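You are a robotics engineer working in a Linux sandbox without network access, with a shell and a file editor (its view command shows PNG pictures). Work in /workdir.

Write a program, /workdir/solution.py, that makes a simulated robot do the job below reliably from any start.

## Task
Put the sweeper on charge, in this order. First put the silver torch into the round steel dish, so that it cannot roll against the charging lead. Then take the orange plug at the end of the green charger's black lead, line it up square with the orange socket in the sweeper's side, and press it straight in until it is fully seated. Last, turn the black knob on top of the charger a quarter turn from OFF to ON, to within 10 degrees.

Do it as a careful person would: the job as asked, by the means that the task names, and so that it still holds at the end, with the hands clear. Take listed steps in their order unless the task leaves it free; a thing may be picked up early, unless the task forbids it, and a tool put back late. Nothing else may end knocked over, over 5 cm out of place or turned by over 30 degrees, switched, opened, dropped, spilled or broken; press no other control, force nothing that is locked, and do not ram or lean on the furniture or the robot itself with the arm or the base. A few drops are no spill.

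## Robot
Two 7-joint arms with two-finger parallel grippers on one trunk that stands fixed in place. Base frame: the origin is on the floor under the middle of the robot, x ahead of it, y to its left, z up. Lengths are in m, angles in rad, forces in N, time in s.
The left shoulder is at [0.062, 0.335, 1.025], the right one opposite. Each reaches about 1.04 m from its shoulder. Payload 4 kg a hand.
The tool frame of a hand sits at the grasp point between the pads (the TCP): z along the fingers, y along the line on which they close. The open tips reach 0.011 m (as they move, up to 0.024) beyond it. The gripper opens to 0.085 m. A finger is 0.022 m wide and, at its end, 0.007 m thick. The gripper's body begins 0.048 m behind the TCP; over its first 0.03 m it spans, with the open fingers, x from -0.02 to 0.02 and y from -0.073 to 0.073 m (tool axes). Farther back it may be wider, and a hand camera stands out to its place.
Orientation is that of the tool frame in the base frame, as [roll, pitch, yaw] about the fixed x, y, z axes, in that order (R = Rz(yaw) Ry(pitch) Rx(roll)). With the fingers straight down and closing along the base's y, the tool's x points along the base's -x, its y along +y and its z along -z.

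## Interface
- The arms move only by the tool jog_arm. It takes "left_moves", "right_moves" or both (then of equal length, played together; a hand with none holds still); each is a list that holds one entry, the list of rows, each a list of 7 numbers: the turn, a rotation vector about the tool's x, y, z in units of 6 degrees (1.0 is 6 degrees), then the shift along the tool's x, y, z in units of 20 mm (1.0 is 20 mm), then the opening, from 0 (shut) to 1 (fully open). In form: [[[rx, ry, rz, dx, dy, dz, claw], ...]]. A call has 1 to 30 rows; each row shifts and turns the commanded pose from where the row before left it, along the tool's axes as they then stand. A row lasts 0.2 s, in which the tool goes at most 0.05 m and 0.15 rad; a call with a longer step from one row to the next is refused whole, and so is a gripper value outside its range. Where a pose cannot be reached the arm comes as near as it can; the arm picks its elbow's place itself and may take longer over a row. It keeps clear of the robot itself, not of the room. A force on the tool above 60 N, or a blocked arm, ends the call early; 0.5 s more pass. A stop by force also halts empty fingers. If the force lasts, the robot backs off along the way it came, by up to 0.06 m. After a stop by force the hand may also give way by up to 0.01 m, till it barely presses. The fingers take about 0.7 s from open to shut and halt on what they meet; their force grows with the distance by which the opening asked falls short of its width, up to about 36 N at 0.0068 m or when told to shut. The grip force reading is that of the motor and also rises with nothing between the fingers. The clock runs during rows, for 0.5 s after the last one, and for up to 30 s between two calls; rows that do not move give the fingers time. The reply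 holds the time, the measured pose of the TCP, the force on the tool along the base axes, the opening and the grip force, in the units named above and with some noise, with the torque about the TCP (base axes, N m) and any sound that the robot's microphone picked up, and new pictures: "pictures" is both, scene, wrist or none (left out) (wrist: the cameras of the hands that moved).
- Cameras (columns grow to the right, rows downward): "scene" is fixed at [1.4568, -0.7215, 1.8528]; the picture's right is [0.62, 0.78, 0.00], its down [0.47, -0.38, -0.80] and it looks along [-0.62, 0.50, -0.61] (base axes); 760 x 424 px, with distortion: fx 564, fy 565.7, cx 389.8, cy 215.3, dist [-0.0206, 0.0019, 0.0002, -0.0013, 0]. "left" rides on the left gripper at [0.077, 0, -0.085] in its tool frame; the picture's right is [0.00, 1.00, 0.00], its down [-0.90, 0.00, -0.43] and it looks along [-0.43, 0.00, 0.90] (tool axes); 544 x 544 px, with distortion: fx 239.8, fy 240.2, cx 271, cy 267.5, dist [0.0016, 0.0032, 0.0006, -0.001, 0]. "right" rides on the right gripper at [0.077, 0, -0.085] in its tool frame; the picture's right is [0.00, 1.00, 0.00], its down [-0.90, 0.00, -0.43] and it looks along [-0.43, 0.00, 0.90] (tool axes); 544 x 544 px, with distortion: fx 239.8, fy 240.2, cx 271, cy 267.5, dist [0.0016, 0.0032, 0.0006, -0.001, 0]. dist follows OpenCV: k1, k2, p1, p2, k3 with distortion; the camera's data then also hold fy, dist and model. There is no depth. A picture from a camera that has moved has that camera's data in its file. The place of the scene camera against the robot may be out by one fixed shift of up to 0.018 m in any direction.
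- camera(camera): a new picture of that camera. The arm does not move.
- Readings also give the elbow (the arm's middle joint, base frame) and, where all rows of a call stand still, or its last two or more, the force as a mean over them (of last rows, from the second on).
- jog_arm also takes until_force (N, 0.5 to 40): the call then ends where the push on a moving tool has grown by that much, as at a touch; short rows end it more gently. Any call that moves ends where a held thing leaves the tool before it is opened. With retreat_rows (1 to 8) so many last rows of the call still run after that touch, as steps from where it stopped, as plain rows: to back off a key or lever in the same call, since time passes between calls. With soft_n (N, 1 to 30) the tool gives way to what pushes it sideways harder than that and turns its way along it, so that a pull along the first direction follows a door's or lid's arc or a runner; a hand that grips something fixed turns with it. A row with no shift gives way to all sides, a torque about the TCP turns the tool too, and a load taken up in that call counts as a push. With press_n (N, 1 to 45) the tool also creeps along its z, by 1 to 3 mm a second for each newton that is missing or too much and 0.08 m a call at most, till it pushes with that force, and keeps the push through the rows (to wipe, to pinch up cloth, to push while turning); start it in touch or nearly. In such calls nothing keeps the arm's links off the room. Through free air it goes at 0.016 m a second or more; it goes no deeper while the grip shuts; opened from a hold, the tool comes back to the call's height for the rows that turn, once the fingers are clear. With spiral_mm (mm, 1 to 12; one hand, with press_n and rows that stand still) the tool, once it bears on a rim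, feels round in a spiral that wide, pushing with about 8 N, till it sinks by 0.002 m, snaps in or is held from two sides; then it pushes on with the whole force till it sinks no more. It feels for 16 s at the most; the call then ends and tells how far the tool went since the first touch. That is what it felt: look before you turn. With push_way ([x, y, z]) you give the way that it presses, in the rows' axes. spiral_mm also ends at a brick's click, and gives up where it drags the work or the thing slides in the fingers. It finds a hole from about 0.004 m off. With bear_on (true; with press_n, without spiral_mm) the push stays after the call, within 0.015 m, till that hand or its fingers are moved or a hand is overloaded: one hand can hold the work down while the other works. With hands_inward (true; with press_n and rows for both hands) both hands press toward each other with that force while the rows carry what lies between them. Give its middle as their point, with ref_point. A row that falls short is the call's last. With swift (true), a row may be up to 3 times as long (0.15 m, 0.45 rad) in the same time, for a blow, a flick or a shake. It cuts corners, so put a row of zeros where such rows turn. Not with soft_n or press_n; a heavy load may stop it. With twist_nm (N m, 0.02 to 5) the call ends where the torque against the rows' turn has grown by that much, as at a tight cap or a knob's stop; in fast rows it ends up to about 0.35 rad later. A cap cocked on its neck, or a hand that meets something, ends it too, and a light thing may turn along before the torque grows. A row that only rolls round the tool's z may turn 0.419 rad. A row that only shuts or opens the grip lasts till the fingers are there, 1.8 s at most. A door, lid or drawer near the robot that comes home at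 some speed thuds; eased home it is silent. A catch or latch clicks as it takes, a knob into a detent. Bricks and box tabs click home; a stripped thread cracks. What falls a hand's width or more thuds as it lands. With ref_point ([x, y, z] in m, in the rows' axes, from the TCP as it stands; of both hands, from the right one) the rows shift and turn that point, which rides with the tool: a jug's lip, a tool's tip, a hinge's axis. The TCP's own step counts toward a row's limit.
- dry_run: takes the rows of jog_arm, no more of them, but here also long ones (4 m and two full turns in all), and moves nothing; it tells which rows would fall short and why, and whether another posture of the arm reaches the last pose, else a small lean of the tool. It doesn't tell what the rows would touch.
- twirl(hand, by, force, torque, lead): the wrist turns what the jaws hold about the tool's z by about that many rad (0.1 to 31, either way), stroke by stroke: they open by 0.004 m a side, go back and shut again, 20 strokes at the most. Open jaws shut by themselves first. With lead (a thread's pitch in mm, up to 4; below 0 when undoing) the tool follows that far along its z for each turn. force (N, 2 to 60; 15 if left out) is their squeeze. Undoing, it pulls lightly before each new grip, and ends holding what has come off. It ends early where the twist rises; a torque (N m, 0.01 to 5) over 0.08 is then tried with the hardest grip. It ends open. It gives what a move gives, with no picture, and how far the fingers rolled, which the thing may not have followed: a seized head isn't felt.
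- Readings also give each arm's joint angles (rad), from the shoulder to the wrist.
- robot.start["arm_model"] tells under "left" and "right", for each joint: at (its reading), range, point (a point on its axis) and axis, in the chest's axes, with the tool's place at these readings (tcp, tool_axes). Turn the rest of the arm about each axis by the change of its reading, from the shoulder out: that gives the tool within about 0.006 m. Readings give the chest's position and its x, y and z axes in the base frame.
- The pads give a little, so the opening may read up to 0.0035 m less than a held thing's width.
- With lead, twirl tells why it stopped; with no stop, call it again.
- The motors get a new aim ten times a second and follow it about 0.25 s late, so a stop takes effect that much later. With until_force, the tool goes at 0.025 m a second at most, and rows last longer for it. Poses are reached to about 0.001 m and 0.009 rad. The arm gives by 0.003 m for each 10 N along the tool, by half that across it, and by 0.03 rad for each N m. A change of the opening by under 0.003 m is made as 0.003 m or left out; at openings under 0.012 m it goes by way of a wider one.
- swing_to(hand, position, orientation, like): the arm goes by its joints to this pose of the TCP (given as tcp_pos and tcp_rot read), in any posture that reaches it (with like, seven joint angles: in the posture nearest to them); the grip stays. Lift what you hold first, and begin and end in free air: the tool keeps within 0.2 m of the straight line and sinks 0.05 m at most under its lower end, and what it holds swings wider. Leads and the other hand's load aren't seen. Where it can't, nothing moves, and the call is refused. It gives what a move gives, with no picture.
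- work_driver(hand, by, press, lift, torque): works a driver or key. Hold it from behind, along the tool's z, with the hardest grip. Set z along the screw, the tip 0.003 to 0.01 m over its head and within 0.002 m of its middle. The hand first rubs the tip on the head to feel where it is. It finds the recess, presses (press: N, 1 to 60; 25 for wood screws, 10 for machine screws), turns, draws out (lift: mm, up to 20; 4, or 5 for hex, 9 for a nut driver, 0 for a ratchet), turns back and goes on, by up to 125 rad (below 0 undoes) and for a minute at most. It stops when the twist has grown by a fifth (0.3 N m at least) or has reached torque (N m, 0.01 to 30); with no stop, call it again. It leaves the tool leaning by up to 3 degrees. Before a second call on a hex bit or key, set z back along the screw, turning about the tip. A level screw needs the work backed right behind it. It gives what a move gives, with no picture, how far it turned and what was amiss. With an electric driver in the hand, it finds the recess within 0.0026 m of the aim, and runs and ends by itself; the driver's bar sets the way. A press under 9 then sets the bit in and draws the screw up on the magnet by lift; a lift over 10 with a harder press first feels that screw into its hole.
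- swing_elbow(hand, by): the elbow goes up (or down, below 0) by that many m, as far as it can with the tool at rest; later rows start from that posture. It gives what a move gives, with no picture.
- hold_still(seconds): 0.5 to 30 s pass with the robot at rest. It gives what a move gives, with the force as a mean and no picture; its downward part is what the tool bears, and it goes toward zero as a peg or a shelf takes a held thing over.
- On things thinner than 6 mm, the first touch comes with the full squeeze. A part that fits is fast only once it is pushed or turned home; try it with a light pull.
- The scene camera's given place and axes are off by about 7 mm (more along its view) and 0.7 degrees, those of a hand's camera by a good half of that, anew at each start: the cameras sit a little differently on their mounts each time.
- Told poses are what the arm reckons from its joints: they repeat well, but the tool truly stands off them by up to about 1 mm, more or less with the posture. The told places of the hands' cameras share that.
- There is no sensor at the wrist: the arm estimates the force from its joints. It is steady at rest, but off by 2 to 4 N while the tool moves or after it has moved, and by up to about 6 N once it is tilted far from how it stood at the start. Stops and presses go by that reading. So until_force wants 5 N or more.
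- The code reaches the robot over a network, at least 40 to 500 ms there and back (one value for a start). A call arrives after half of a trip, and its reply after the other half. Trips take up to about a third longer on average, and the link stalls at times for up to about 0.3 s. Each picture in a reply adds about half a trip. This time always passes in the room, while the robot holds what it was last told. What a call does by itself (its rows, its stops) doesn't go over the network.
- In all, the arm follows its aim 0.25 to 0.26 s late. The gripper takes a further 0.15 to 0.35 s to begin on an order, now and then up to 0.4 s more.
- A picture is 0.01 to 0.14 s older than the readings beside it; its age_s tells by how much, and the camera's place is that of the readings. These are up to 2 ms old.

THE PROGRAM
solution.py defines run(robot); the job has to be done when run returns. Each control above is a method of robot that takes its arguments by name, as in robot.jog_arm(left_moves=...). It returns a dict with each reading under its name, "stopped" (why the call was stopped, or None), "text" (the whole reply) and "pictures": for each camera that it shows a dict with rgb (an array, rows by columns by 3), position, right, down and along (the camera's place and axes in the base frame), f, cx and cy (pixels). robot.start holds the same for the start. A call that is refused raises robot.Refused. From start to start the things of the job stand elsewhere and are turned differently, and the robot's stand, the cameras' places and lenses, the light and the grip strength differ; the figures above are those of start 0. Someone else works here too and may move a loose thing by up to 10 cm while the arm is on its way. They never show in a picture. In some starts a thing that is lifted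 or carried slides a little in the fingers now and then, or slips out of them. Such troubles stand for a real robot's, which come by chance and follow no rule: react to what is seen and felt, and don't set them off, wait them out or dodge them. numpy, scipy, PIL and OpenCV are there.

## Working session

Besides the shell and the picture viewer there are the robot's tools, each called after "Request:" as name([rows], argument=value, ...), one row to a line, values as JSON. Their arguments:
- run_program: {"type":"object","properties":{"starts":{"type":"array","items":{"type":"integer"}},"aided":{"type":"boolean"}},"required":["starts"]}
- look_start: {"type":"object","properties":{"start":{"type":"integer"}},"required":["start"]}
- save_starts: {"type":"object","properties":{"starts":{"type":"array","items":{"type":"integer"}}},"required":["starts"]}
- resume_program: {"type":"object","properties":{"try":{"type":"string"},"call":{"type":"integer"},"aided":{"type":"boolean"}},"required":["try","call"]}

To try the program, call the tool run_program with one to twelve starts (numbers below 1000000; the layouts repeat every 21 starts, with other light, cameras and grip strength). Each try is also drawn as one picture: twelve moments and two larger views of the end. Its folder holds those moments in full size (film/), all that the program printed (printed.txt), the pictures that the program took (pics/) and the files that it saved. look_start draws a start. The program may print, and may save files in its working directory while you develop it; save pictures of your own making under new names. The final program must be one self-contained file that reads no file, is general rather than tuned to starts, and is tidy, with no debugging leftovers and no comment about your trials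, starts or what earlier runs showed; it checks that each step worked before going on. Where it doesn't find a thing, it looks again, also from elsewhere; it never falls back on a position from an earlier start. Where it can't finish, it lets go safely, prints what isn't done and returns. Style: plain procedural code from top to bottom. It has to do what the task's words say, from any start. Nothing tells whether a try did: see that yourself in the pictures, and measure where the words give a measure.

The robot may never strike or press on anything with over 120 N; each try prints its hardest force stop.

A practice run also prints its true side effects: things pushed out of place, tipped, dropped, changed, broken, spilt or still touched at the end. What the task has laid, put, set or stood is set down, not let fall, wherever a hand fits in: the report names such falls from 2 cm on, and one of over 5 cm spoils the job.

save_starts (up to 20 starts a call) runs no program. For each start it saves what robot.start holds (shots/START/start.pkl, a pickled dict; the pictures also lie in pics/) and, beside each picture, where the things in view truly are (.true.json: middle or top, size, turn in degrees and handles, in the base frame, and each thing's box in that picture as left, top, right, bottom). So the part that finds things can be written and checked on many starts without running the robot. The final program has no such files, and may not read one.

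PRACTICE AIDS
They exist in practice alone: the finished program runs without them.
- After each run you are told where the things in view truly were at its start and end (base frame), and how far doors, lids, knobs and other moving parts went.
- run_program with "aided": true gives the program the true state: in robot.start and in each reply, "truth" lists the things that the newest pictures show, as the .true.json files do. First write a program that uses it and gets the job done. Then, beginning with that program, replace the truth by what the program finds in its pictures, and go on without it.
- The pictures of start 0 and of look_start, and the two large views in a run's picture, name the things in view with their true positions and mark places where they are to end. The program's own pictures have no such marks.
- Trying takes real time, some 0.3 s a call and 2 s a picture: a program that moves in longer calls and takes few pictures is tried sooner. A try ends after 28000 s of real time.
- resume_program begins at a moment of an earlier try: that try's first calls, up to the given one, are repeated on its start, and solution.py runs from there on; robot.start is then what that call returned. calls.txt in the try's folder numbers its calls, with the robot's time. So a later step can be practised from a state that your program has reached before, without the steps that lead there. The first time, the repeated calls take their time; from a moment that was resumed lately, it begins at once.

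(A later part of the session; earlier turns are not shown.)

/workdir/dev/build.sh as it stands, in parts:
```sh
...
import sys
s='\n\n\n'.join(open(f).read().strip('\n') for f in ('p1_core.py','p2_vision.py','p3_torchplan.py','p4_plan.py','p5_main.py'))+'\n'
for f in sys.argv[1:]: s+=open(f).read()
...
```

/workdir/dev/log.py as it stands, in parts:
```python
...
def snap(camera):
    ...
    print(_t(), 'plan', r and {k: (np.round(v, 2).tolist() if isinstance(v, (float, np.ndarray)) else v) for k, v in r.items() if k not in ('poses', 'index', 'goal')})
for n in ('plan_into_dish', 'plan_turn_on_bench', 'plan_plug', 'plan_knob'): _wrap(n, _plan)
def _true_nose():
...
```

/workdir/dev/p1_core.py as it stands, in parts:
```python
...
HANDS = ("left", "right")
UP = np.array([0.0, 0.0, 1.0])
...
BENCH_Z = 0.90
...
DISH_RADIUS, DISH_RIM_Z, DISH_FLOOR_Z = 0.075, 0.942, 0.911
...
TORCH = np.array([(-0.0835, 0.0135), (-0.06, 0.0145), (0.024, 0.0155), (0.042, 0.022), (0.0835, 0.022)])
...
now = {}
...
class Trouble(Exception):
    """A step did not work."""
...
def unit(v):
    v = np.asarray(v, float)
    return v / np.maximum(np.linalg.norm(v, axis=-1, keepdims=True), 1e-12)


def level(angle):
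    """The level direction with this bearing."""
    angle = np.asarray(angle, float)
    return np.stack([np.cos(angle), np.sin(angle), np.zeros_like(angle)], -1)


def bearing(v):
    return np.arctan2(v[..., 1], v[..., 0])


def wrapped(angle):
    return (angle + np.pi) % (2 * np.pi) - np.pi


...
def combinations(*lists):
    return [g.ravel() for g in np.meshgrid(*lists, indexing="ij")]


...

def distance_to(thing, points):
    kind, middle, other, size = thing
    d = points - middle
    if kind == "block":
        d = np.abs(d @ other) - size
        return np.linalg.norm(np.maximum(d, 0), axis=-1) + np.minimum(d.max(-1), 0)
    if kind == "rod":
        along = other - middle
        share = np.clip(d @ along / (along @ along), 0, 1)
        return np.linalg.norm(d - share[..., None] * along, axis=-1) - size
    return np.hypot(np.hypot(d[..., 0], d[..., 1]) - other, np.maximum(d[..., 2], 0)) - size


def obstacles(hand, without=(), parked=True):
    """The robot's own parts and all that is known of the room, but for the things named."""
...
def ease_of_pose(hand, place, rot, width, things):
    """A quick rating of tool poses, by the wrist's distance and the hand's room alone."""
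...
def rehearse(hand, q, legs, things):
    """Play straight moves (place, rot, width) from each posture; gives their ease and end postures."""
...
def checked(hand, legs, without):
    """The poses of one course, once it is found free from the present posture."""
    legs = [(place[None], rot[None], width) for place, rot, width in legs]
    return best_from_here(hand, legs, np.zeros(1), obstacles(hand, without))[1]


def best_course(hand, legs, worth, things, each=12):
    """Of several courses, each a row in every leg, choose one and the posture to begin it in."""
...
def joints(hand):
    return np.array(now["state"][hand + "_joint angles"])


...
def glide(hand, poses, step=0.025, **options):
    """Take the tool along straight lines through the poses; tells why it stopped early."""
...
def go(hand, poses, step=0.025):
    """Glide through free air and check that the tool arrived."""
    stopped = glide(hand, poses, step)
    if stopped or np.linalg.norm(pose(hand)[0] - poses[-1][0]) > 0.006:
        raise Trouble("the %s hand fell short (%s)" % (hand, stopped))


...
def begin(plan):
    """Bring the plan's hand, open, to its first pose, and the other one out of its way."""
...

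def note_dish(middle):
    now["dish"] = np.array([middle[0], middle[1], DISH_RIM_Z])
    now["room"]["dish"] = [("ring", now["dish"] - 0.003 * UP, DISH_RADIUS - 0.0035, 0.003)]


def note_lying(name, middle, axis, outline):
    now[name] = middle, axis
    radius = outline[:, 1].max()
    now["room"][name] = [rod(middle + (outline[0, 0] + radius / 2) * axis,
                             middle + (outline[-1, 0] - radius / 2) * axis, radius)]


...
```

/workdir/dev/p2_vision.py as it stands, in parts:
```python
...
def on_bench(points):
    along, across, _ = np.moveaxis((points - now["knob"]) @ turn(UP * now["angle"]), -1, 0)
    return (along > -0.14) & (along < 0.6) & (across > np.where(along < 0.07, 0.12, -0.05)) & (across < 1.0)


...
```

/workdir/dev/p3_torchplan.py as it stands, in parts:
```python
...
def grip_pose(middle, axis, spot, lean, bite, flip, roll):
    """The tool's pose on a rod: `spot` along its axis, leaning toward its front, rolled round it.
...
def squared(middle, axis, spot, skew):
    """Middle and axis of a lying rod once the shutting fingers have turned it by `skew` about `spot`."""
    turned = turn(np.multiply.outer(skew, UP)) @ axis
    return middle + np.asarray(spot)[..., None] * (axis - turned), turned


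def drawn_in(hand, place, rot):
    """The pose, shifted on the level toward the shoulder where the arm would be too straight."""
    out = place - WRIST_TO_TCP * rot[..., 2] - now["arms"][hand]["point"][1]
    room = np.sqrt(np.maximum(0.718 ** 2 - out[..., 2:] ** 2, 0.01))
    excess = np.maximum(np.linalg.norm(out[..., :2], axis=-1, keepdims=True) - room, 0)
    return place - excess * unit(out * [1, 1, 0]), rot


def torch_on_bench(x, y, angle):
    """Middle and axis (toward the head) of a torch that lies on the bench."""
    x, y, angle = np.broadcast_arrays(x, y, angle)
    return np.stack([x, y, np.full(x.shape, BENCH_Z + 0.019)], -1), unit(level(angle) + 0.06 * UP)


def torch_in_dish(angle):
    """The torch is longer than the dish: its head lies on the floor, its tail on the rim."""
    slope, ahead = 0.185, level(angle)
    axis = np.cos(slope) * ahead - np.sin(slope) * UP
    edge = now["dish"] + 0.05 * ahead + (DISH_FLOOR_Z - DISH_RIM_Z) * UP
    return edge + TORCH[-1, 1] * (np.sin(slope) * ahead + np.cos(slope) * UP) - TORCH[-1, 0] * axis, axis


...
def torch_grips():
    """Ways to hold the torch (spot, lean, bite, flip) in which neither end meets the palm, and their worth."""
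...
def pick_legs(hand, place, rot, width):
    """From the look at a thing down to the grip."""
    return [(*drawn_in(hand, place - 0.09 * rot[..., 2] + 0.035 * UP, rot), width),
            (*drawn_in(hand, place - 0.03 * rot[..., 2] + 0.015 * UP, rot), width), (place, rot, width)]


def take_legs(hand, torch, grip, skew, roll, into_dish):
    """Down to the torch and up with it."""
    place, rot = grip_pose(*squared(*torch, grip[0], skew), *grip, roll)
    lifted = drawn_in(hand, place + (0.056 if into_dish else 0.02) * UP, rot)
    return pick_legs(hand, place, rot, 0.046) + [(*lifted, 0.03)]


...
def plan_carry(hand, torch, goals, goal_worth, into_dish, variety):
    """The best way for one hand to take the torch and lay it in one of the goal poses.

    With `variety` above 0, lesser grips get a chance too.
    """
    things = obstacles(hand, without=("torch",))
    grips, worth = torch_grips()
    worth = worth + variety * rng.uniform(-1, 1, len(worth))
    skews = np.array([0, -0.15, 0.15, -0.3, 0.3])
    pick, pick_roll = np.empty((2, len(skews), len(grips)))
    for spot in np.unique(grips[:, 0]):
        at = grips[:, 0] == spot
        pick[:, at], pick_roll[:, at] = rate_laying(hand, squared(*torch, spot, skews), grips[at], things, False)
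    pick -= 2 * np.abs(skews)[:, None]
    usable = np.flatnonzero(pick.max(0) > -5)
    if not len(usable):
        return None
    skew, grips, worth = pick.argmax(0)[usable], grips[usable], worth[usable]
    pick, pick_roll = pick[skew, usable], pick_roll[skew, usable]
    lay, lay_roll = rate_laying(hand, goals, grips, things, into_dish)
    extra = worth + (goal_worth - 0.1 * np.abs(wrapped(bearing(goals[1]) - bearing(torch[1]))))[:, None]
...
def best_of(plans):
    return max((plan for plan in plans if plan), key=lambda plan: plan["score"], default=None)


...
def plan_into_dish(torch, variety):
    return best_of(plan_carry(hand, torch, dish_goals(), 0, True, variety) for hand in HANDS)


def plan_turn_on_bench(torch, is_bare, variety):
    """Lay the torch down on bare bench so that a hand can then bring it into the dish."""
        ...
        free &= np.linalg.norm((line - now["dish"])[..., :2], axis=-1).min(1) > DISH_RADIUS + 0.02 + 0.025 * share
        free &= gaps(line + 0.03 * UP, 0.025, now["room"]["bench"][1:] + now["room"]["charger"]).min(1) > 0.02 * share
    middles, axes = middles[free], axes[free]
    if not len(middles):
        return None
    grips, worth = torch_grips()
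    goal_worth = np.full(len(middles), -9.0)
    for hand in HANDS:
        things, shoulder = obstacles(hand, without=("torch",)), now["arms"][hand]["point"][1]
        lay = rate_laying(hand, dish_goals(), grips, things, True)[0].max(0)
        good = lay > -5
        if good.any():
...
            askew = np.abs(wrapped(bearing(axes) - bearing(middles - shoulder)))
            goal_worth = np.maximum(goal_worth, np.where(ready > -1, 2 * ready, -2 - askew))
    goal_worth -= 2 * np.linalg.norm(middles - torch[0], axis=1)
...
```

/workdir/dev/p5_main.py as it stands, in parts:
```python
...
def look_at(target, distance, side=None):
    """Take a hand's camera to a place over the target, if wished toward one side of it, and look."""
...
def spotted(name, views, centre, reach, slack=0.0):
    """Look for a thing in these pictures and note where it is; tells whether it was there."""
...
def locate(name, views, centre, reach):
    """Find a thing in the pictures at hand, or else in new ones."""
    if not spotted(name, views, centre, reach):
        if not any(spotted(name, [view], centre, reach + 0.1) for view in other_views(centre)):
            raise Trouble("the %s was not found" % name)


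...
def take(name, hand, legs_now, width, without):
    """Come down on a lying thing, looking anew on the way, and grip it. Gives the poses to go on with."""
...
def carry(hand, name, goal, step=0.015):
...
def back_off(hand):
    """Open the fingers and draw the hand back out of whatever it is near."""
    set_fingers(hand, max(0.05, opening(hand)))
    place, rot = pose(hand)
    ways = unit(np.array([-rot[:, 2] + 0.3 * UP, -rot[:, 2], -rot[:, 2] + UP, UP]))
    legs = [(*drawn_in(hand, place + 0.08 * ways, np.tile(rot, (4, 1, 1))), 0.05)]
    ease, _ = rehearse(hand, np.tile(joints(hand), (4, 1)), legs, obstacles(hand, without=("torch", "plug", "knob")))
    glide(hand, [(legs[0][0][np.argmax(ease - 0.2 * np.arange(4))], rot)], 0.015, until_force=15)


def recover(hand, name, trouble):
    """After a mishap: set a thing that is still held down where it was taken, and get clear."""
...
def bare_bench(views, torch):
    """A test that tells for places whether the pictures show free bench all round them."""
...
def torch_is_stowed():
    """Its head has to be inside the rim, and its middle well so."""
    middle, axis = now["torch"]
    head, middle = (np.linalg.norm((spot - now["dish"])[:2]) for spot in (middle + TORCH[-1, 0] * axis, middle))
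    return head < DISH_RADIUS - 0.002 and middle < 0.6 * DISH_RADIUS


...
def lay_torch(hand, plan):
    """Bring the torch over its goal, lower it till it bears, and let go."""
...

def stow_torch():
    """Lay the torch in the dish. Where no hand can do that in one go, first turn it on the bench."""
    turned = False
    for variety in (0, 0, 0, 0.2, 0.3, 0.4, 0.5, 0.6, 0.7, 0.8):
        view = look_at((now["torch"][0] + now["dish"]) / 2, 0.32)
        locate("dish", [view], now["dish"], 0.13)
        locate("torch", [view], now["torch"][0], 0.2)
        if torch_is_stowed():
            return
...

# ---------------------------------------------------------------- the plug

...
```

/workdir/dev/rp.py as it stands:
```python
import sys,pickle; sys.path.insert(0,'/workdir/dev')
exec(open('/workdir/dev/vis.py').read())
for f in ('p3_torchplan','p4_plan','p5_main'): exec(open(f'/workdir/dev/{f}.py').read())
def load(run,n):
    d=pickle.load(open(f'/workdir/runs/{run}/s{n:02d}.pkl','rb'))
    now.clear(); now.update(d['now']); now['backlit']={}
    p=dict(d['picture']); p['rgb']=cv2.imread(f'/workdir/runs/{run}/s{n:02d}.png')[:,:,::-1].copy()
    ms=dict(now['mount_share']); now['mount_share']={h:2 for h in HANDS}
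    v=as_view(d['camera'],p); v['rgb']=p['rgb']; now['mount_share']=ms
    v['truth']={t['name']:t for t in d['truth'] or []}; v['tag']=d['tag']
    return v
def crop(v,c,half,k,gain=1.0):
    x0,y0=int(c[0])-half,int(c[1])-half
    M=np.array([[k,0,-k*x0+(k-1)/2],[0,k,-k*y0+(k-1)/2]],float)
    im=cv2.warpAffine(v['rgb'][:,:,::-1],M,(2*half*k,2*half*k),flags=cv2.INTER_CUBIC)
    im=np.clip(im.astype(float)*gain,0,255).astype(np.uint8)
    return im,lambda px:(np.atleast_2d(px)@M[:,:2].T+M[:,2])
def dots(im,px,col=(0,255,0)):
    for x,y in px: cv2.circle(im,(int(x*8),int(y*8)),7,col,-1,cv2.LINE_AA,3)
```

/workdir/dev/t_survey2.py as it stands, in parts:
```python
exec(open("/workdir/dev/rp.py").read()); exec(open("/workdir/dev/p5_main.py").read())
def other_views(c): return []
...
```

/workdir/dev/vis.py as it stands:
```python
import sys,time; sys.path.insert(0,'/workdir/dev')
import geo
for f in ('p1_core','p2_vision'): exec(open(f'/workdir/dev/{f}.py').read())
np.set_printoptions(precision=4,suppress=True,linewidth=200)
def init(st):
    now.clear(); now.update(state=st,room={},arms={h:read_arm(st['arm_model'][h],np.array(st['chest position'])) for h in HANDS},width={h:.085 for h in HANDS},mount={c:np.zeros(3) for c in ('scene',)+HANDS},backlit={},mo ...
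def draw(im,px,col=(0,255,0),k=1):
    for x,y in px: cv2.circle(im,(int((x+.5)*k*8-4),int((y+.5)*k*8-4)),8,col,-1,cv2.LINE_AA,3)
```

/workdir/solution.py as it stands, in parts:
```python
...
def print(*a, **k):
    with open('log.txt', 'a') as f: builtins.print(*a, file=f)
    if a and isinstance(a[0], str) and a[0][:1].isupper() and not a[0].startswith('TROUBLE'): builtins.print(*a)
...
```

View /workdir/dev/m1.png

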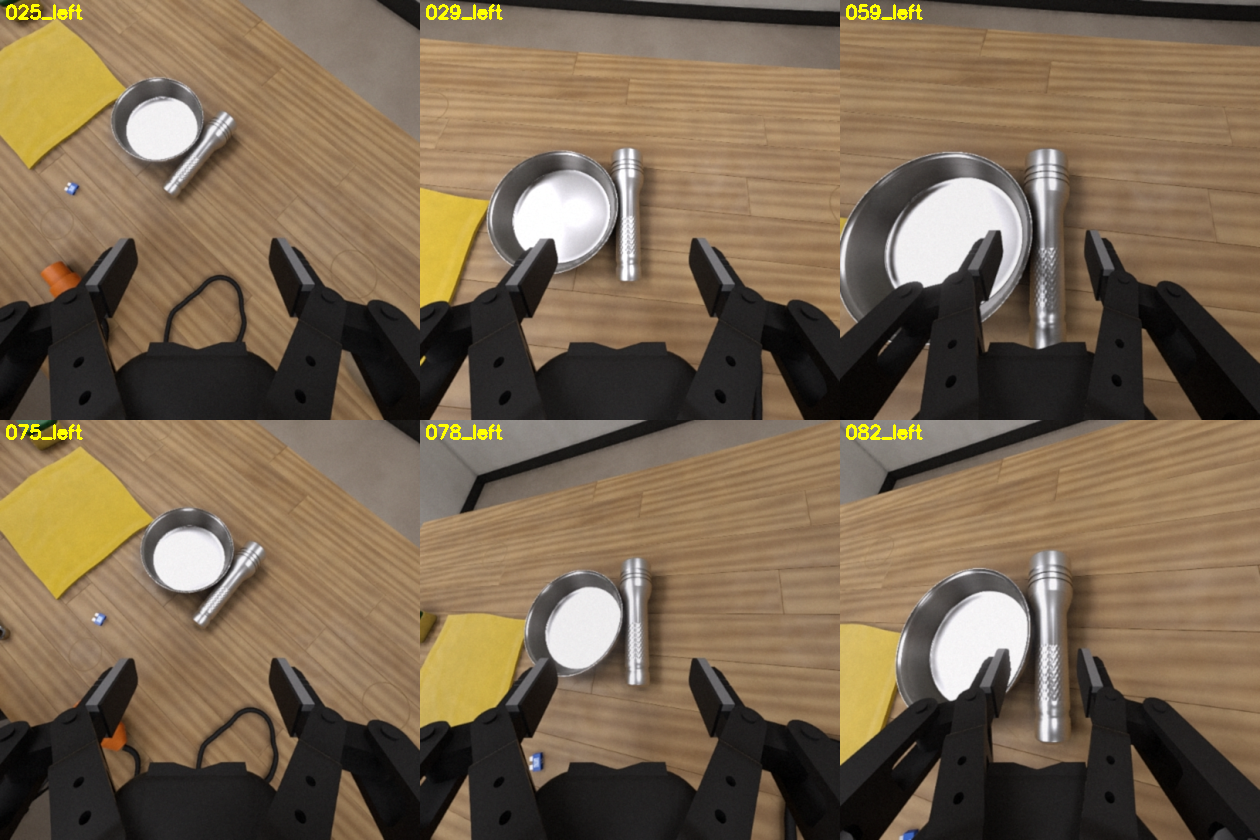

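```bash
cd /workdir && python3 - <<'EOF'
import cv2,numpy as np,json
P='runs/023_start43/'
a=cv2.imread(P+'film/07_179s.png'); print(a.shape)
h,w=a.shape[:2]
def c(f): 
    im=cv2.imread(P+f); return cv2.resize(im[int(.42*h):int(.92*h),int(.28*w):int(.28*w)+int(.5*h)],(360,360),interpolation=cv2.INTER_CUBIC)
top=[c('film/06_147s.png'),c('film/07_179s.png'),c('film/08_235s.png')]
bot=[cv2.resize(cv2.imread(P+'pics/'+n+'.png'),(360,360),interpolation=cv2.INTER_AREA) for n in ('097_left','119_right','127_right')]
cv2.imwrite('dev/m1.png',np.vstack([np.hstack(top),np.hstack(bot)]))
EOF
cp runs/023_start43/solution.py /tmp/sol023.py; diff /tmp/sol023.py dev/final_v1.py && echo same
```

```text
(400, 640, 3)
same
```

View /workdir/dev/m1.png

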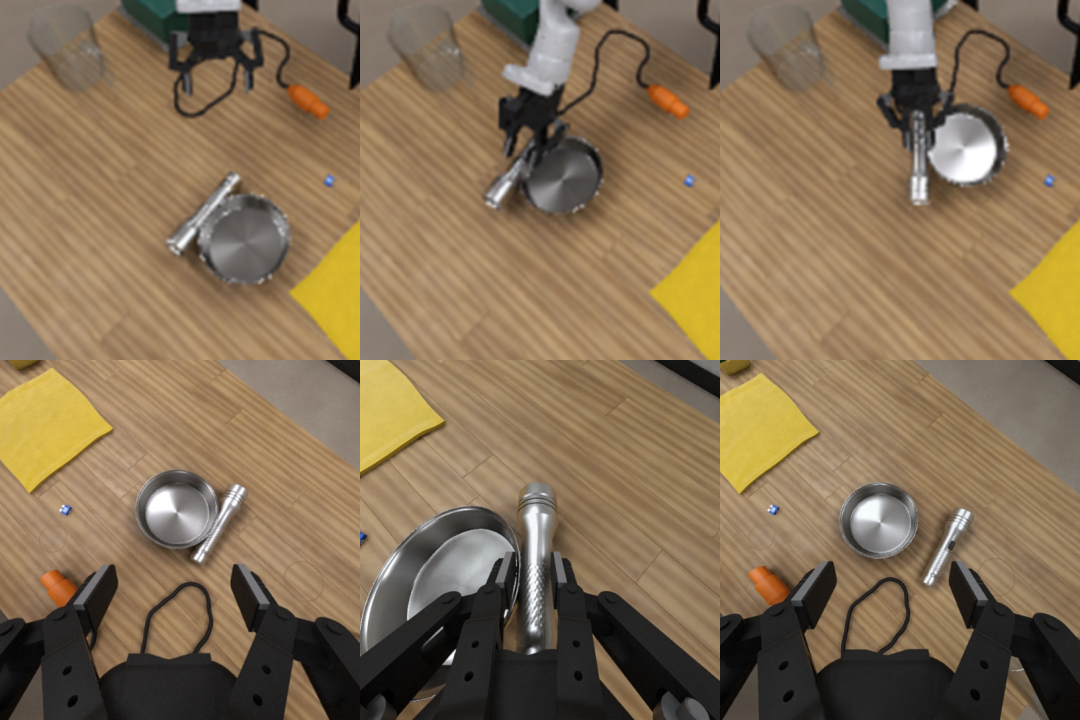

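```bash
cd /workdir/dev && python3 - <<'EOF'
def sub(f,a,b):
    s=open(f).read(); assert s.count(a)==1,(f,a,s.count(a)); open(f,'w').write(s.replace(a,b))
sub('p1_core.py','''def distance_to(thing, points):''','''def ring(top, inner, outer):
    """An upright tube with a rounded edge, given by the middle of its top and two radii."""
    return "ring", top - 0.003 * UP, (inner + 0.003, outer - 0.003), 0.003


def distance_to(thing, points):''')
sub('p1_core.py','''    return np.hypot(np.hypot(d[..., 0], d[..., 1]) - other, np.maximum(d[..., 2], 0)) - size''','''    out = np.hypot(d[..., 0], d[..., 1])
    return np.hypot(out - np.clip(out, *other), np.maximum(d[..., 2], 0)) - size''')
sub('p1_core.py','''def note_dish(middle):
    now["dish"] = np.array([middle[0], middle[1], DISH_RIM_Z])
    now["room"]["dish"] = [("ring", now["dish"] - 0.003 * UP, DISH_RADIUS - 0.0035, 0.003)]
''','''def note_dish(middle):
    """The dish's hollow is noted too: a finger in it would pinch the wall against a torch that lies outside."""
    now["dish"] = np.array([middle[0], middle[1], DISH_RIM_Z])
    now["room"]["dish"] = [ring(now["dish"], DISH_RADIUS - 0.0065, DISH_RADIUS - 0.0005)]
    now["room"]["hollow"] = [ring(now["dish"], -0.003, DISH_RADIUS - 0.0005)]
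''')
sub('p3_torchplan.py','''def torch_in_dish(angle):''','''def lies_on_bench(torch):
    return torch[0][2] < BENCH_Z + 0.025


def whole_dish():
    """The dish as a solid, with room for what the pictures may be out by."""
    return ring(now["dish"], -0.003, DISH_RADIUS + 0.004)


def torch_in_dish(angle):''')
sub('p3_torchplan.py','''    things = obstacles(hand, without=("torch",))
    grips, worth = torch_grips()
    worth = worth + variety''','''    things = obstacles(hand, without=("torch", "hollow"))
    around = things + [whole_dish()] if lies_on_bench(torch) else things
    grips, worth = torch_grips()
    worth = worth + variety''')
sub('p3_torchplan.py','''squared(*torch, spot, skews), grips[at], things, False)''','''squared(*torch, spot, skews), grips[at], around, False)''')
sub('p3_torchplan.py','''        things, shoulder = obstacles(hand, without=("torch",)), now''','''        things, shoulder = obstacles(hand, without=("torch", "hollow")), now''')
s=open('p3_torchplan.py').read().rstrip('\n')
s+='''


def shove_legs(hand, spot, lean, flip):
    """Open fingers go astride an end of the torch, one close beside it, and shift it away from the dish."""
    middle, axis = now["torch"]
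    side = unit(np.cross(UP, axis))
    away = side if (middle - now["dish"]) @ side > 0 else -side
    beside = middle + np.multiply.outer(0.0375 - np.interp(spot, *TORCH.T), away)
    place, rot = grip_pose(beside, axis, spot, lean, 0.008 + 0.012 * np.cos(lean), flip, 0 * lean)
    shoved = place + 0.045 * away
    risen = drawn_in(hand, shoved - 0.05 * rot[..., 2] + 0.03 * UP, rot)
    return pick_legs(hand, place, rot, 0.085) + [(shoved, rot, 0.085), (*risen, 0.085)]


def plan_shove():
    """For a torch that lies too near the dish's wall to be gripped."""
    ways = combinations([-0.082, -0.072, -0.06, 0.06, 0.072, 0.082], np.radians(np.arange(-55, 56, 11)), [-1, 1])
    plans = []
    for hand in HANDS:
        legs = shove_legs(hand, *ways)
        ease = ease_of_pose(hand, *legs[2], obstacles(hand) + [whole_dish()])
        worth = np.where(ease > 0, ease, -9) - 0.25 * np.abs(ways[1]) - 10 * np.abs(ways[0]) - 2 * ways[0]
        plans.append(best_course(hand, legs, worth, obstacles(hand, without=("torch",)), 6))
    plan = best_of(plans)
    if not lies_on_bench(now["torch"]) or not plan or plan["score"] < -5:
        raise Trouble("no hand can take the torch")
    return dict(plan, shove=[way[plan["index"]] for way in ways])
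'''
open('p3_torchplan.py','w').write(s)
sub('p5_main.py','''without=("torch", "plug", "knob")))''','''without=("torch", "hollow", "plug", "knob")))''')
sub('p5_main.py','''    ease, _ = rehearse(hand, np.tile(joints(hand), (4, 1)), legs, obstacles(hand, without=("torch", "hollow", "plug", "knob")))
''','''    things = obstacles(hand, without=("torch", "hollow", "plug", "knob"))
    ease, _ = rehearse(hand, np.tile(joints(hand), (4, 1)), legs, things)
''')
sub('p5_main.py','''        things = obstacles(hand, without=("torch",))
        rating''','''        things = obstacles(hand, without=("torch", "hollow"))
        rating''')
s=open('p5_main.py').read()
a=s.index('def stow_torch'); b=s.index('# ---------------------------------------------------------------- the plug')
s=s[:a]+'''def move_torch(hand, plan):
    """Take the torch and lay it where the plan has it."""
    def legs_now():
        return take_legs(hand, now["torch"], plan["grip"], plan["skew"], plan["roll"], plan["into_dish"])

    without = ("torch",) if lies_on_bench(now["torch"]) else ("torch", "hollow")
    lifted, = take("torch", hand, legs_now, 0.046 if abs(plan["roll"]) > 0.1 else 0.056, without)
    carry(hand, "torch", lifted, 0.01)
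    lay_torch(hand, plan)


def shove_torch(hand, plan):
    """Ease the torch away from the dish's wall, so that a finger fits in between."""
    if not spotted("torch", [snap(hand)], now["torch"][0], 0.13):
        raise Trouble("the torch is not where it was")
    over, near, down, shoved, risen = checked(hand, shove_legs(hand, *plan["shove"]), ("torch",))
    go(hand, [over, near])
    if glide(hand, [down], 0.004, until_force=7):
        raise Trouble("a finger met something beside the torch")
    glide(hand, [shoved], 0.003, until_force=9)
    go(hand, [risen], 0.015)


def stow_torch():
    """Lay the torch in the dish. Where no hand can do that in one go, first turn or shift it on the bench."""
    turned = False
    for variety in (0, 0, 0, 0, 0.2, 0.3, 0.4, 0.5, 0.6, 0.7, 0.8, 0.8):
        view = look_at((now["torch"][0] + now["dish"]) / 2, 0.32)
        locate("dish", [view], now["dish"], 0.13)
        locate("torch", [view], now["torch"][0], 0.2)
        if torch_is_stowed():
            return
        plan = plan_into_dish(now["torch"], variety)
        if not plan or (plan["score"] < -0.6 and not turned):
            is_bare = bare_bench([view, snap("scene")], now["torch"])
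            plan = plan_turn_on_bench(now["torch"], is_bare, variety) or plan or plan_shove()
        try:
            if "shove" in plan:
                shove_torch(begin(plan), plan)
            else:
                move_torch(begin(plan), plan)
                turned = not plan["into_dish"]
        except Trouble as trouble:
            recover(plan["hand"], "torch", trouble)
    raise Trouble("the torch does not lie in the dish")


'''+s[b:]
open('p5_main.py','w').write(s)
sub('log.py',"'plan_plug', 'plan_knob')","'plan_plug', 'plan_knob', 'plan_shove')")
EOF
grep -h "took torch" ../runs/0*/log.txt | awk '{printf "%.3f\n",$4}' | sort | uniq -c | tr '\n' ' '; echo
cat > /tmp/t24.py <<'EOF'
exec(open('/workdir/dev/rp.py').read())
import sys,re,time
r=np.random.default_rng(7)
for run in sys.argv[1:]:
    v=load(run,1); note_dish(now['dish']); t0=time.time(); res=[]
    for h in HANDS: now['state'][h+'_joint angles']=now['home'][h]
    m0=now['torch'][0]; b0=bearing(m0-now['dish'])
    for k in range(14):
        b=b0+r.uniform(-1.2,1.2); t=r.uniform(-0.06,0.06); gap=r.choice([0,0,0.005,0.015]); yaw=b+r.choice([-1,1])*np.pi/2
        sp=np.linspace(-.083,.083,40); rad=np.interp(sp,*TORCH.T)
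        for dist in np.arange(0.07,0.13,0.001):
            m=now['dish']+dist*level(b)-t*level(yaw)
            if (np.linalg.norm((m+sp[:,None]*level(yaw)-now['dish'])[:,:2],axis=1)-rad).min()>0.067+gap: break
        note_lying('torch',*torch_on_bench(m[0],m[1],yaw),TORCH)
        p=plan_into_dish(now['torch'],0); k='D'
        if not p or p['score']<-.6:
            q=plan_turn_on_bench(now['torch'],lambda pl:on_bench(pl),0)
            if q: p,k=q,'T'
        if not p:
            try: p,k=plan_shove(),'S'
            except Trouble: k='-'
        res.append(k)
        if k=='-': print('  none: side %.0f t %.3f gap %.3f yaw %.0f'%(np.degrees(wrapped(b-b0)),t,gap,np.degrees(wrapped(yaw))),np.round(m[:2],2))
    print(run,''.join(res),'%.1f s each'%((time.time()-t0)/14),flush=True)
EOF
(timeout 560 python3 /tmp/t24.py 024_start43 019_start4 017_start23 > /tmp/o1.txt 2>&1 &) ; timeout 560 python3 /tmp/t24.py 019_start20 017_start27 017_start30 > /tmp/o2.txt 2>&1; sleep 15; tail -n 25 /tmp/o1.txt /tmp/o2.txt | cut -c1-200
```

```text
      6 0.028      14 0.029      46 0.030 
==> /tmp/o1.txt <==
  none: side -38 t -0.024 gap 0.000 yaw -64 [0.88 0.01]
  none: side -34 t -0.007 gap 0.000 yaw -60 [0.87 0.02]
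  none: side 17 t 0.059 gap 0.000 yaw 170 [ 0.98 -0.03]
  none: side -47 t 0.014 gap 0.000 yaw 107 [0.86 0.03]
  none: side -64 t 0.002 gap 0.015 yaw 90 [0.84 0.06]
  none: side -48 t -0.028 gap 0.015 yaw -74 [0.86 0.01]
024_start43 D-TS-D---SSTT- 1.4 s each
  none: side 33 t -0.049 gap 0.000 yaw -34 [ 0.97 -0.16]
  none: side 1 t 0.045 gap 0.005 yaw 114 [ 0.91 -0.14]
  none: side -24 t -0.042 gap 0.000 yaw -92 [ 0.9  -0.11]
  none: side -17 t 0.057 gap 0.000 yaw -84 [ 0.89 -0.02]
  none: side -13 t -0.048 gap 0.000 yaw -81 [ 0.91 -0.13]
  none: side 51 t 0.019 gap 0.005 yaw 164 [ 0.97 -0.16]
  none: side 10 t -0.043 gap 0.005 yaw 122 [ 0.88 -0.08]
  none: side 59 t 0.006 gap 0.000 yaw 171 [ 0.97 -0.15]
019_start4 T--S--TS-T-D-- 1.1 s each
017_start23 DSDSSDSTSSDTTD 2.4 s each

==> /tmp/o2.txt <==
  none: side -38 t -0.024 gap 0.000 yaw -82 [ 0.91 -0.07]
  none: side -68 t 0.039 gap 0.000 yaw -113 [0.92 0.04]
  none: side -34 t -0.007 gap 0.000 yaw -78 [ 0.9  -0.06]
  none: side 17 t 0.059 gap 0.000 yaw 152 [ 0.99 -0.14]
  none: side -47 t 0.014 gap 0.000 yaw 89 [ 0.9  -0.04]
  none: side -18 t -0.060 gap 0.005 yaw -63 [ 0.93 -0.12]
  none: side -48 t -0.028 gap 0.015 yaw -92 [ 0.89 -0.06]
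019_start20 D--S-D--SSST-- 1.3 s each
  none: side 33 t -0.049 gap 0.000 yaw 70 [0.72 0.77]
  none: side 59 t 0.006 gap 0.000 yaw -85 [0.71 0.76]
017_start27 D-DSSDTSSDTDS- 2.0 s each
  none: side 7 t -0.021 gap 0.000 yaw -27 [ 0.95 -0.01]
  none: side -65 t -0.015 gap 0.015 yaw 82 [0.87 0.1 ]
  none: side -52 t 0.056 gap 0.000 yaw -85 [0.87 0.12]
  none: side 56 t -0.042 gap 0.000 yaw 23 [1.04 0.01]
  none: side -68 t 0.030 gap 0.005 yaw -101 [0.88 0.12]
  none: side -50 t -0.010 gap 0.015 yaw -83 [0.87 0.05]
  none: side -67 t 0.015 gap 0.000 yaw -100 [0.89 0.1 ]
  none: side 2 t 0.027 gap 0.000 yaw 149 [ 0.94 -0.02]
017_start30 TST---SSS----- 1.1 s each
```

```bash
cd /workdir; ls dev; wc -l dev/p*.py; cat dev/build.sh; cat dev/resume.sh; cat dev/p3_torchplan.py
```

```text
aid1.py
aid2.py
aid3.py
aidh.py
big13.png
big2.png
big7.png
big8.png
build.sh
calib.py
drop.py
ex1.py
ex2.py
exh.py
final_v1.py
geo.py
inj.py
inj2.py
inj3.py
lib0.py
log.py
m1.png
m2.png
m3.png
mont.py
p1_core.py
p2_vision.py
p3_torchplan.py
p4_plan.py
p5_main.py
resume.sh
rp.py
simik.py
sum.sh
t_col.py
t_dish.py
t_f.py
t_fine.py
t_held.py
t_held2.py
t_held3.py
t_held4.py
t_held5.py
t_k.py
t_knob.py
t_m.py
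t_mount.py
t_mount2.py
t_o.py
t_plugplan.py
t_survey.py
t_survey2.py
t_torchplan.py
tab.py
vis.py
  496 dev/p1_core.py
  527 dev/p2_vision.py
  215 dev/p3_torchplan.py
   74 dev/p4_plan.py
  427 dev/p5_main.py
 1739 total
#!/bin/bash
cd /workdir/dev
python3 - "$@" <<'PY'
import sys
s='\n\n\n'.join(open(f).read().strip('\n') for f in ('p1_core.py','p2_vision.py','p3_torchplan.py','p4_plan.py','p5_main.py'))+'\n'
for f in sys.argv[1:]: s+=open(f).read()
open('../solution.py','w').write(s)
PY
python3 -m py_compile ../solution.py && rm -rf ../__pycache__; wc -l ../solution.py
#!/bin/bash
# usage: resume.sh RUN SNAP 'python statements'  -> builds a dev solution that starts from that snap's state, prints the call number
cd /workdir/dev
python3 - "$1" "$2" "$3" <<'PY'
import sys,base64,pickle,re
run,n,code=sys.argv[1],int(sys.argv[2]),sys.argv[3]
d=pickle.load(open(f'/workdir/runs/{run}/s{n:02d}.pkl','rb'))
b=base64.b64encode(pickle.dumps(d['now'])).decode()
body='\n'.join('        '+l for l in code.split('\n'))
open('/tmp/res.py','w').write(f'''
import base64
def run(robot):
    TR.clear(); CNT[0] = {n}
    now.clear(); now.update(pickle.loads(base64.b64decode("{b}"))); now.update(robot=robot, backlit={{}})
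    now["state"] = robot.hold_still(seconds=0.5)
    try:
{body}
    except Trouble as e: print('TROUBLE', e)
''')
calls=[l for l in open(f'/workdir/runs/{run}/calls.txt') if 'camera' in l]
print(len(calls),'camera calls; first snap here:',min(int(f[1:3]) for f in __import__('os').listdir(f'/workdir/runs/{run}') if re.match(r's\d\d.pkl',f)))
print(calls[n-1] if n<=len(calls) else calls)
PY
./build.sh log.py /tmp/res.py
# ---------------------------------------------------------------- planning for the torch

def grip_pose(middle, axis, spot, lean, bite, flip, roll):
    """The tool's pose on a rod: `spot` along its axis, leaning toward its front, rolled round it.

    The pads reach `bite` past the axis; `flip` tells toward which end the camera stands.
    """
    spot, lean, bite, flip, roll = (np.asarray(x, float)[..., None] for x in (spot, lean, bite, flip, roll))
    side = unit(np.cross(UP, axis))
    above = np.cos(roll) * np.cross(axis, side) + np.sin(roll) * side
    height = 0.0232 * np.cos(lean) + 0.011 * np.abs(np.sin(lean)) - bite
    rot = tool_axes(np.sin(lean) * axis - np.cos(lean) * above, flip * (np.cos(lean) * axis + np.sin(lean) * above))
    return middle + spot * axis + height * above, rot


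def squared(middle, axis, spot, skew):
    """Middle and axis of a lying rod once the shutting fingers have turned it by `skew` about `spot`."""
    turned = turn(np.multiply.outer(skew, UP)) @ axis
    return middle + np.asarray(spot)[..., None] * (axis - turned), turned


def drawn_in(hand, place, rot):
    """The pose, shifted on the level toward the shoulder where the arm would be too straight."""
    out = place - WRIST_TO_TCP * rot[..., 2] - now["arms"][hand]["point"][1]
    room = np.sqrt(np.maximum(0.718 ** 2 - out[..., 2:] ** 2, 0.01))
    excess = np.maximum(np.linalg.norm(out[..., :2], axis=-1, keepdims=True) - room, 0)
    return place - excess * unit(out * [1, 1, 0]), rot


def torch_on_bench(x, y, angle):
    """Middle and axis (toward the head) of a torch that lies on the bench."""
    x, y, angle = np.broadcast_arrays(x, y, angle)
    return np.stack([x, y, np.full(x.shape, BENCH_Z + 0.019)], -1), unit(level(angle) + 0.06 * UP)


def lies_on_bench(torch):
    return torch[0][2] < BENCH_Z + 0.025


def whole_dish():
    """The dish as a solid, with room for what the pictures may be out by."""
    return ring(now["dish"], -0.003, DISH_RADIUS + 0.004)


def torch_in_dish(angle):
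    """The torch is longer than the dish: its head lies on the floor, its tail on the rim."""
    slope, ahead = 0.185, level(angle)
    axis = np.cos(slope) * ahead - np.sin(slope) * UP
    edge = now["dish"] + 0.05 * ahead + (DISH_FLOOR_Z - DISH_RIM_Z) * UP
    return edge + TORCH[-1, 1] * (np.sin(slope) * ahead + np.cos(slope) * UP) - TORCH[-1, 0] * axis, axis


def torch_aloft(middle, axis, lean, clear):
    """The torch above a goal, all of it over the height `clear`, sloping as suits the hand's reach."""
    axis = np.where(np.asarray(lean)[..., None] > 0, level(bearing(axis)), axis)
    height = clear + TORCH[-1, 1] + TORCH[-1, 0] * np.maximum(-axis[..., 2:], 0)
    return middle * [1, 1, 0] + height * UP, axis


def torch_grips():
    """Ways to hold the torch (spot, lean, bite, flip) in which neither end meets the palm, and their worth."""
    leans = np.radians([-48, -40, -30, -15, 0, 15, 30, 40, 48, 53, 58])
    grips = np.column_stack(combinations([-0.05, -0.03, -0.012, 0.006], leans, [0.0105, 0.0065], [-1, 1]))
    spot, lean, bite, flip = grips.T
    fits = ((np.abs(lean) < 0.85) | (spot < -0.04)) & (flip * lean > -0.3)
    worth = -6 * np.abs(spot - 0.01) - 0.25 * np.abs(lean) - 80 * (0.0105 - bite)
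    return grips[fits], worth[fits]


def rate_grips(hand, middles, axes, grips, rolls, things, clear=None):
    """For each pose of the torch and each grip: the best rating over the rolls, and that roll."""
    i, j, roll = combinations(np.arange(len(middles)), np.arange(len(grips)), rolls)
    ease = ease_of_pose(hand, *grip_pose(middles[i], axes[i], *grips[j].T, roll), 0.046, things)
    if clear:
        above = grip_pose(*torch_aloft(middles[i], axes[i], grips[j, 1], clear), *grips[j].T, roll)
        ease = np.minimum(ease, ease_of_pose(hand, *above, 0.03, things))
    rating = np.where(ease > 0, ease - 0.5 * np.abs(roll), -9).reshape(len(middles), len(grips), len(rolls))
    return rating.max(2), np.array(rolls)[rating.argmax(2)]


def pick_legs(hand, place, rot, width):
    """From the look at a thing down to the grip."""
    return [(*drawn_in(hand, place - 0.09 * rot[..., 2] + 0.035 * UP, rot), width),
            (*drawn_in(hand, place - 0.03 * rot[..., 2] + 0.015 * UP, rot), width), (place, rot, width)]


def take_legs(hand, torch, grip, skew, roll, into_dish):
    """Down to the torch and up with it."""
    place, rot = grip_pose(*squared(*torch, grip[0], skew), *grip, roll)
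    lifted = drawn_in(hand, place + (0.056 if into_dish else 0.02) * UP, rot)
    return pick_legs(hand, place, rot, 0.046) + [(*lifted, 0.03)]


def lay_legs(hand, grip, goal, roll, into_dish):
    """With the torch in hand: over to the goal, down, and away with open fingers."""
    end, rot = grip_pose(*goal, *grip, roll)
    if into_dish:
        over = grip_pose(*torch_aloft(*goal, grip[1], DISH_RIM_Z + 0.012), *grip, roll)
    else:
        over = drawn_in(hand, end + 0.02 * UP, rot)
    return [(*over, 0.03), (end + 0.006 * UP, rot, 0.03), (end, rot, 0.044),
            (*drawn_in(hand, end - 0.07 * rot[..., 2] + 0.02 * UP, rot), 0.044)]


def rate_laying(hand, goals, grips, things, into_dish):
    if into_dish:
        return rate_grips(hand, *goals, grips, [0, -0.3, 0.3, -0.55, 0.55, -0.8, 0.8], things, DISH_RIM_Z + 0.012)
    return rate_grips(hand, *goals, grips, [0, -0.15, 0.15, -0.3, 0.3], things)


def plan_carry(hand, torch, goals, goal_worth, into_dish, variety):
    """The best way for one hand to take the torch and lay it in one of the goal poses.

    With `variety` above 0, lesser grips get a chance too.
    """
    things = obstacles(hand, without=("torch", "hollow"))
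    around = things + [whole_dish()] if lies_on_bench(torch) else things
    grips, worth = torch_grips()
    worth = worth + variety * rng.uniform(-1, 1, len(worth))
    skews = np.array([0, -0.15, 0.15, -0.3, 0.3])
    pick, pick_roll = np.empty((2, len(skews), len(grips)))
    for spot in np.unique(grips[:, 0]):
        at = grips[:, 0] == spot
        pick[:, at], pick_roll[:, at] = rate_laying(hand, squared(*torch, spot, skews), grips[at], around, False)
    pick -= 2 * np.abs(skews)[:, None]
    usable = np.flatnonzero(pick.max(0) > -5)
    if not len(usable):
        return None
    skew, grips, worth = pick.argmax(0)[usable], grips[usable], worth[usable]
    pick, pick_roll = pick[skew, usable], pick_roll[skew, usable]
    lay, lay_roll = rate_laying(hand, goals, grips, things, into_dish)
    extra = worth + (goal_worth - 0.1 * np.abs(wrapped(bearing(goals[1]) - bearing(torch[1]))))[:, None]
    rating = np.minimum(pick, lay) + 0.3 * (pick + lay) + extra
    i, j = np.unravel_index(np.argsort(-(rating + rng.uniform(0, 0.2, rating.shape)), None)[:40], rating.shape)
    i, j = i[np.minimum(pick[j], lay[i, j]) > -5], j[np.minimum(pick[j], lay[i, j]) > -5]
    if not len(i):
        return None
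    legs = take_legs(hand, torch, grips[j].T, skews[skew[j]], pick_roll[j], into_dish)
    legs += lay_legs(hand, grips[j].T, (goals[0][i], goals[1][i]), lay_roll[i, j], into_dish)
    extra = extra[i, j] - 0.5 * (np.abs(pick_roll[j]) + np.abs(lay_roll[i, j])) - 2 * np.abs(skews[skew[j]])
    plan = best_course(hand, legs, extra, things)
    if plan:
        i, j = i[plan["index"]], j[plan["index"]]
        plan.update(grip=grips[j], skew=skews[skew[j]], roll=pick_roll[j], goal=(goals[0][i], goals[1][i]),
                    into_dish=into_dish)
    return plan


def best_of(plans):
    return max((plan for plan in plans if plan), key=lambda plan: plan["score"], default=None)


def dish_goals():
    return torch_in_dish(np.radians(np.arange(0, 360, 10)))


def plan_into_dish(torch, variety):
    return best_of(plan_carry(hand, torch, dish_goals(), 0, True, variety) for hand in HANDS)


def plan_turn_on_bench(torch, is_bare, variety):
    """Lay the torch down on bare bench so that a hand can then bring it into the dish."""
    shifts = np.arange(-0.12, 0.121, 0.03)
    dx, dy, angle = combinations(shifts, shifts, np.radians(np.arange(0, 360, 15)))
    middles, axes = torch_on_bench(torch[0][0] + dx, torch[0][1] + dy, angle)
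    spots = np.linspace(-0.07, 0.07, 6)[:, None]
    free = is_bare(middles[:, None] + spots * axes[:, None]).all(1)
    for share in (1, 0.66, 0.33):
        axis = level(bearing(torch[1]) + share * wrapped(angle - bearing(torch[1])))
        line = (torch[0] + share * (middles - torch[0]))[:, None] + spots * axis[:, None]
        free &= np.linalg.norm((line - now["dish"])[..., :2], axis=-1).min(1) > DISH_RADIUS + 0.02 + 0.025 * share
        free &= gaps(line + 0.03 * UP, 0.025, now["room"]["bench"][1:] + now["room"]["charger"]).min(1) > 0.02 * share
    middles, axes = middles[free], axes[free]
    if not len(middles):
        return None
    grips, worth = torch_grips()
    goal_worth = np.full(len(middles), -9.0)
    for hand in HANDS:
        things, shoulder = obstacles(hand, without=("torch", "hollow")), now["arms"][hand]["point"][1]
        lay = rate_laying(hand, dish_goals(), grips, things, True)[0].max(0)
        good = lay > -5
        if good.any():
            pick = rate_grips(hand, middles, axes, grips[good], [0], things)[0]
            ready = (np.minimum(pick, lay[good]) + worth[good]).max(1)
            askew = np.abs(wrapped(bearing(axes) - bearing(middles - shoulder)))
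            goal_worth = np.maximum(goal_worth, np.where(ready > -1, 2 * ready, -2 - askew))
    goal_worth -= 2 * np.linalg.norm(middles - torch[0], axis=1)
    return best_of(plan_carry(hand, torch, (middles, axes), goal_worth, False, variety) for hand in HANDS)


def shove_legs(hand, spot, lean, flip):
    """Open fingers go astride an end of the torch, one close beside it, and shift it away from the dish."""
    middle, axis = now["torch"]
    side = unit(np.cross(UP, axis))
    away = side if (middle - now["dish"]) @ side > 0 else -side
    beside = middle + np.multiply.outer(0.0375 - np.interp(spot, *TORCH.T), away)
    place, rot = grip_pose(beside, axis, spot, lean, 0.008 + 0.012 * np.cos(lean), flip, 0 * lean)
    shoved = place + 0.045 * away
    risen = drawn_in(hand, shoved - 0.05 * rot[..., 2] + 0.03 * UP, rot)
    return pick_legs(hand, place, rot, 0.085) + [(shoved, rot, 0.085), (*risen, 0.085)]


def plan_shove():
    """For a torch that lies too near the dish's wall to be gripped."""
    ways = combinations([-0.082, -0.072, -0.06, 0.06, 0.072, 0.082], np.radians(np.arange(-55, 56, 11)), [-1, 1])
    plans = []
    for hand in HANDS:
        legs = shove_legs(hand, *ways)
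        ease = ease_of_pose(hand, *legs[2], obstacles(hand) + [whole_dish()])
        worth = np.where(ease > 0, ease, -9) - 0.25 * np.abs(ways[1]) - 10 * np.abs(ways[0]) - 2 * ways[0]
        plans.append(best_course(hand, legs, worth, obstacles(hand, without=("torch",)), 6))
    plan = best_of(plans)
    if not lies_on_bench(now["torch"]) or not plan or plan["score"] < -5:
        raise Trouble("no hand can take the torch")
    return dict(plan, shove=[way[plan["index"]] for way in ways])
```

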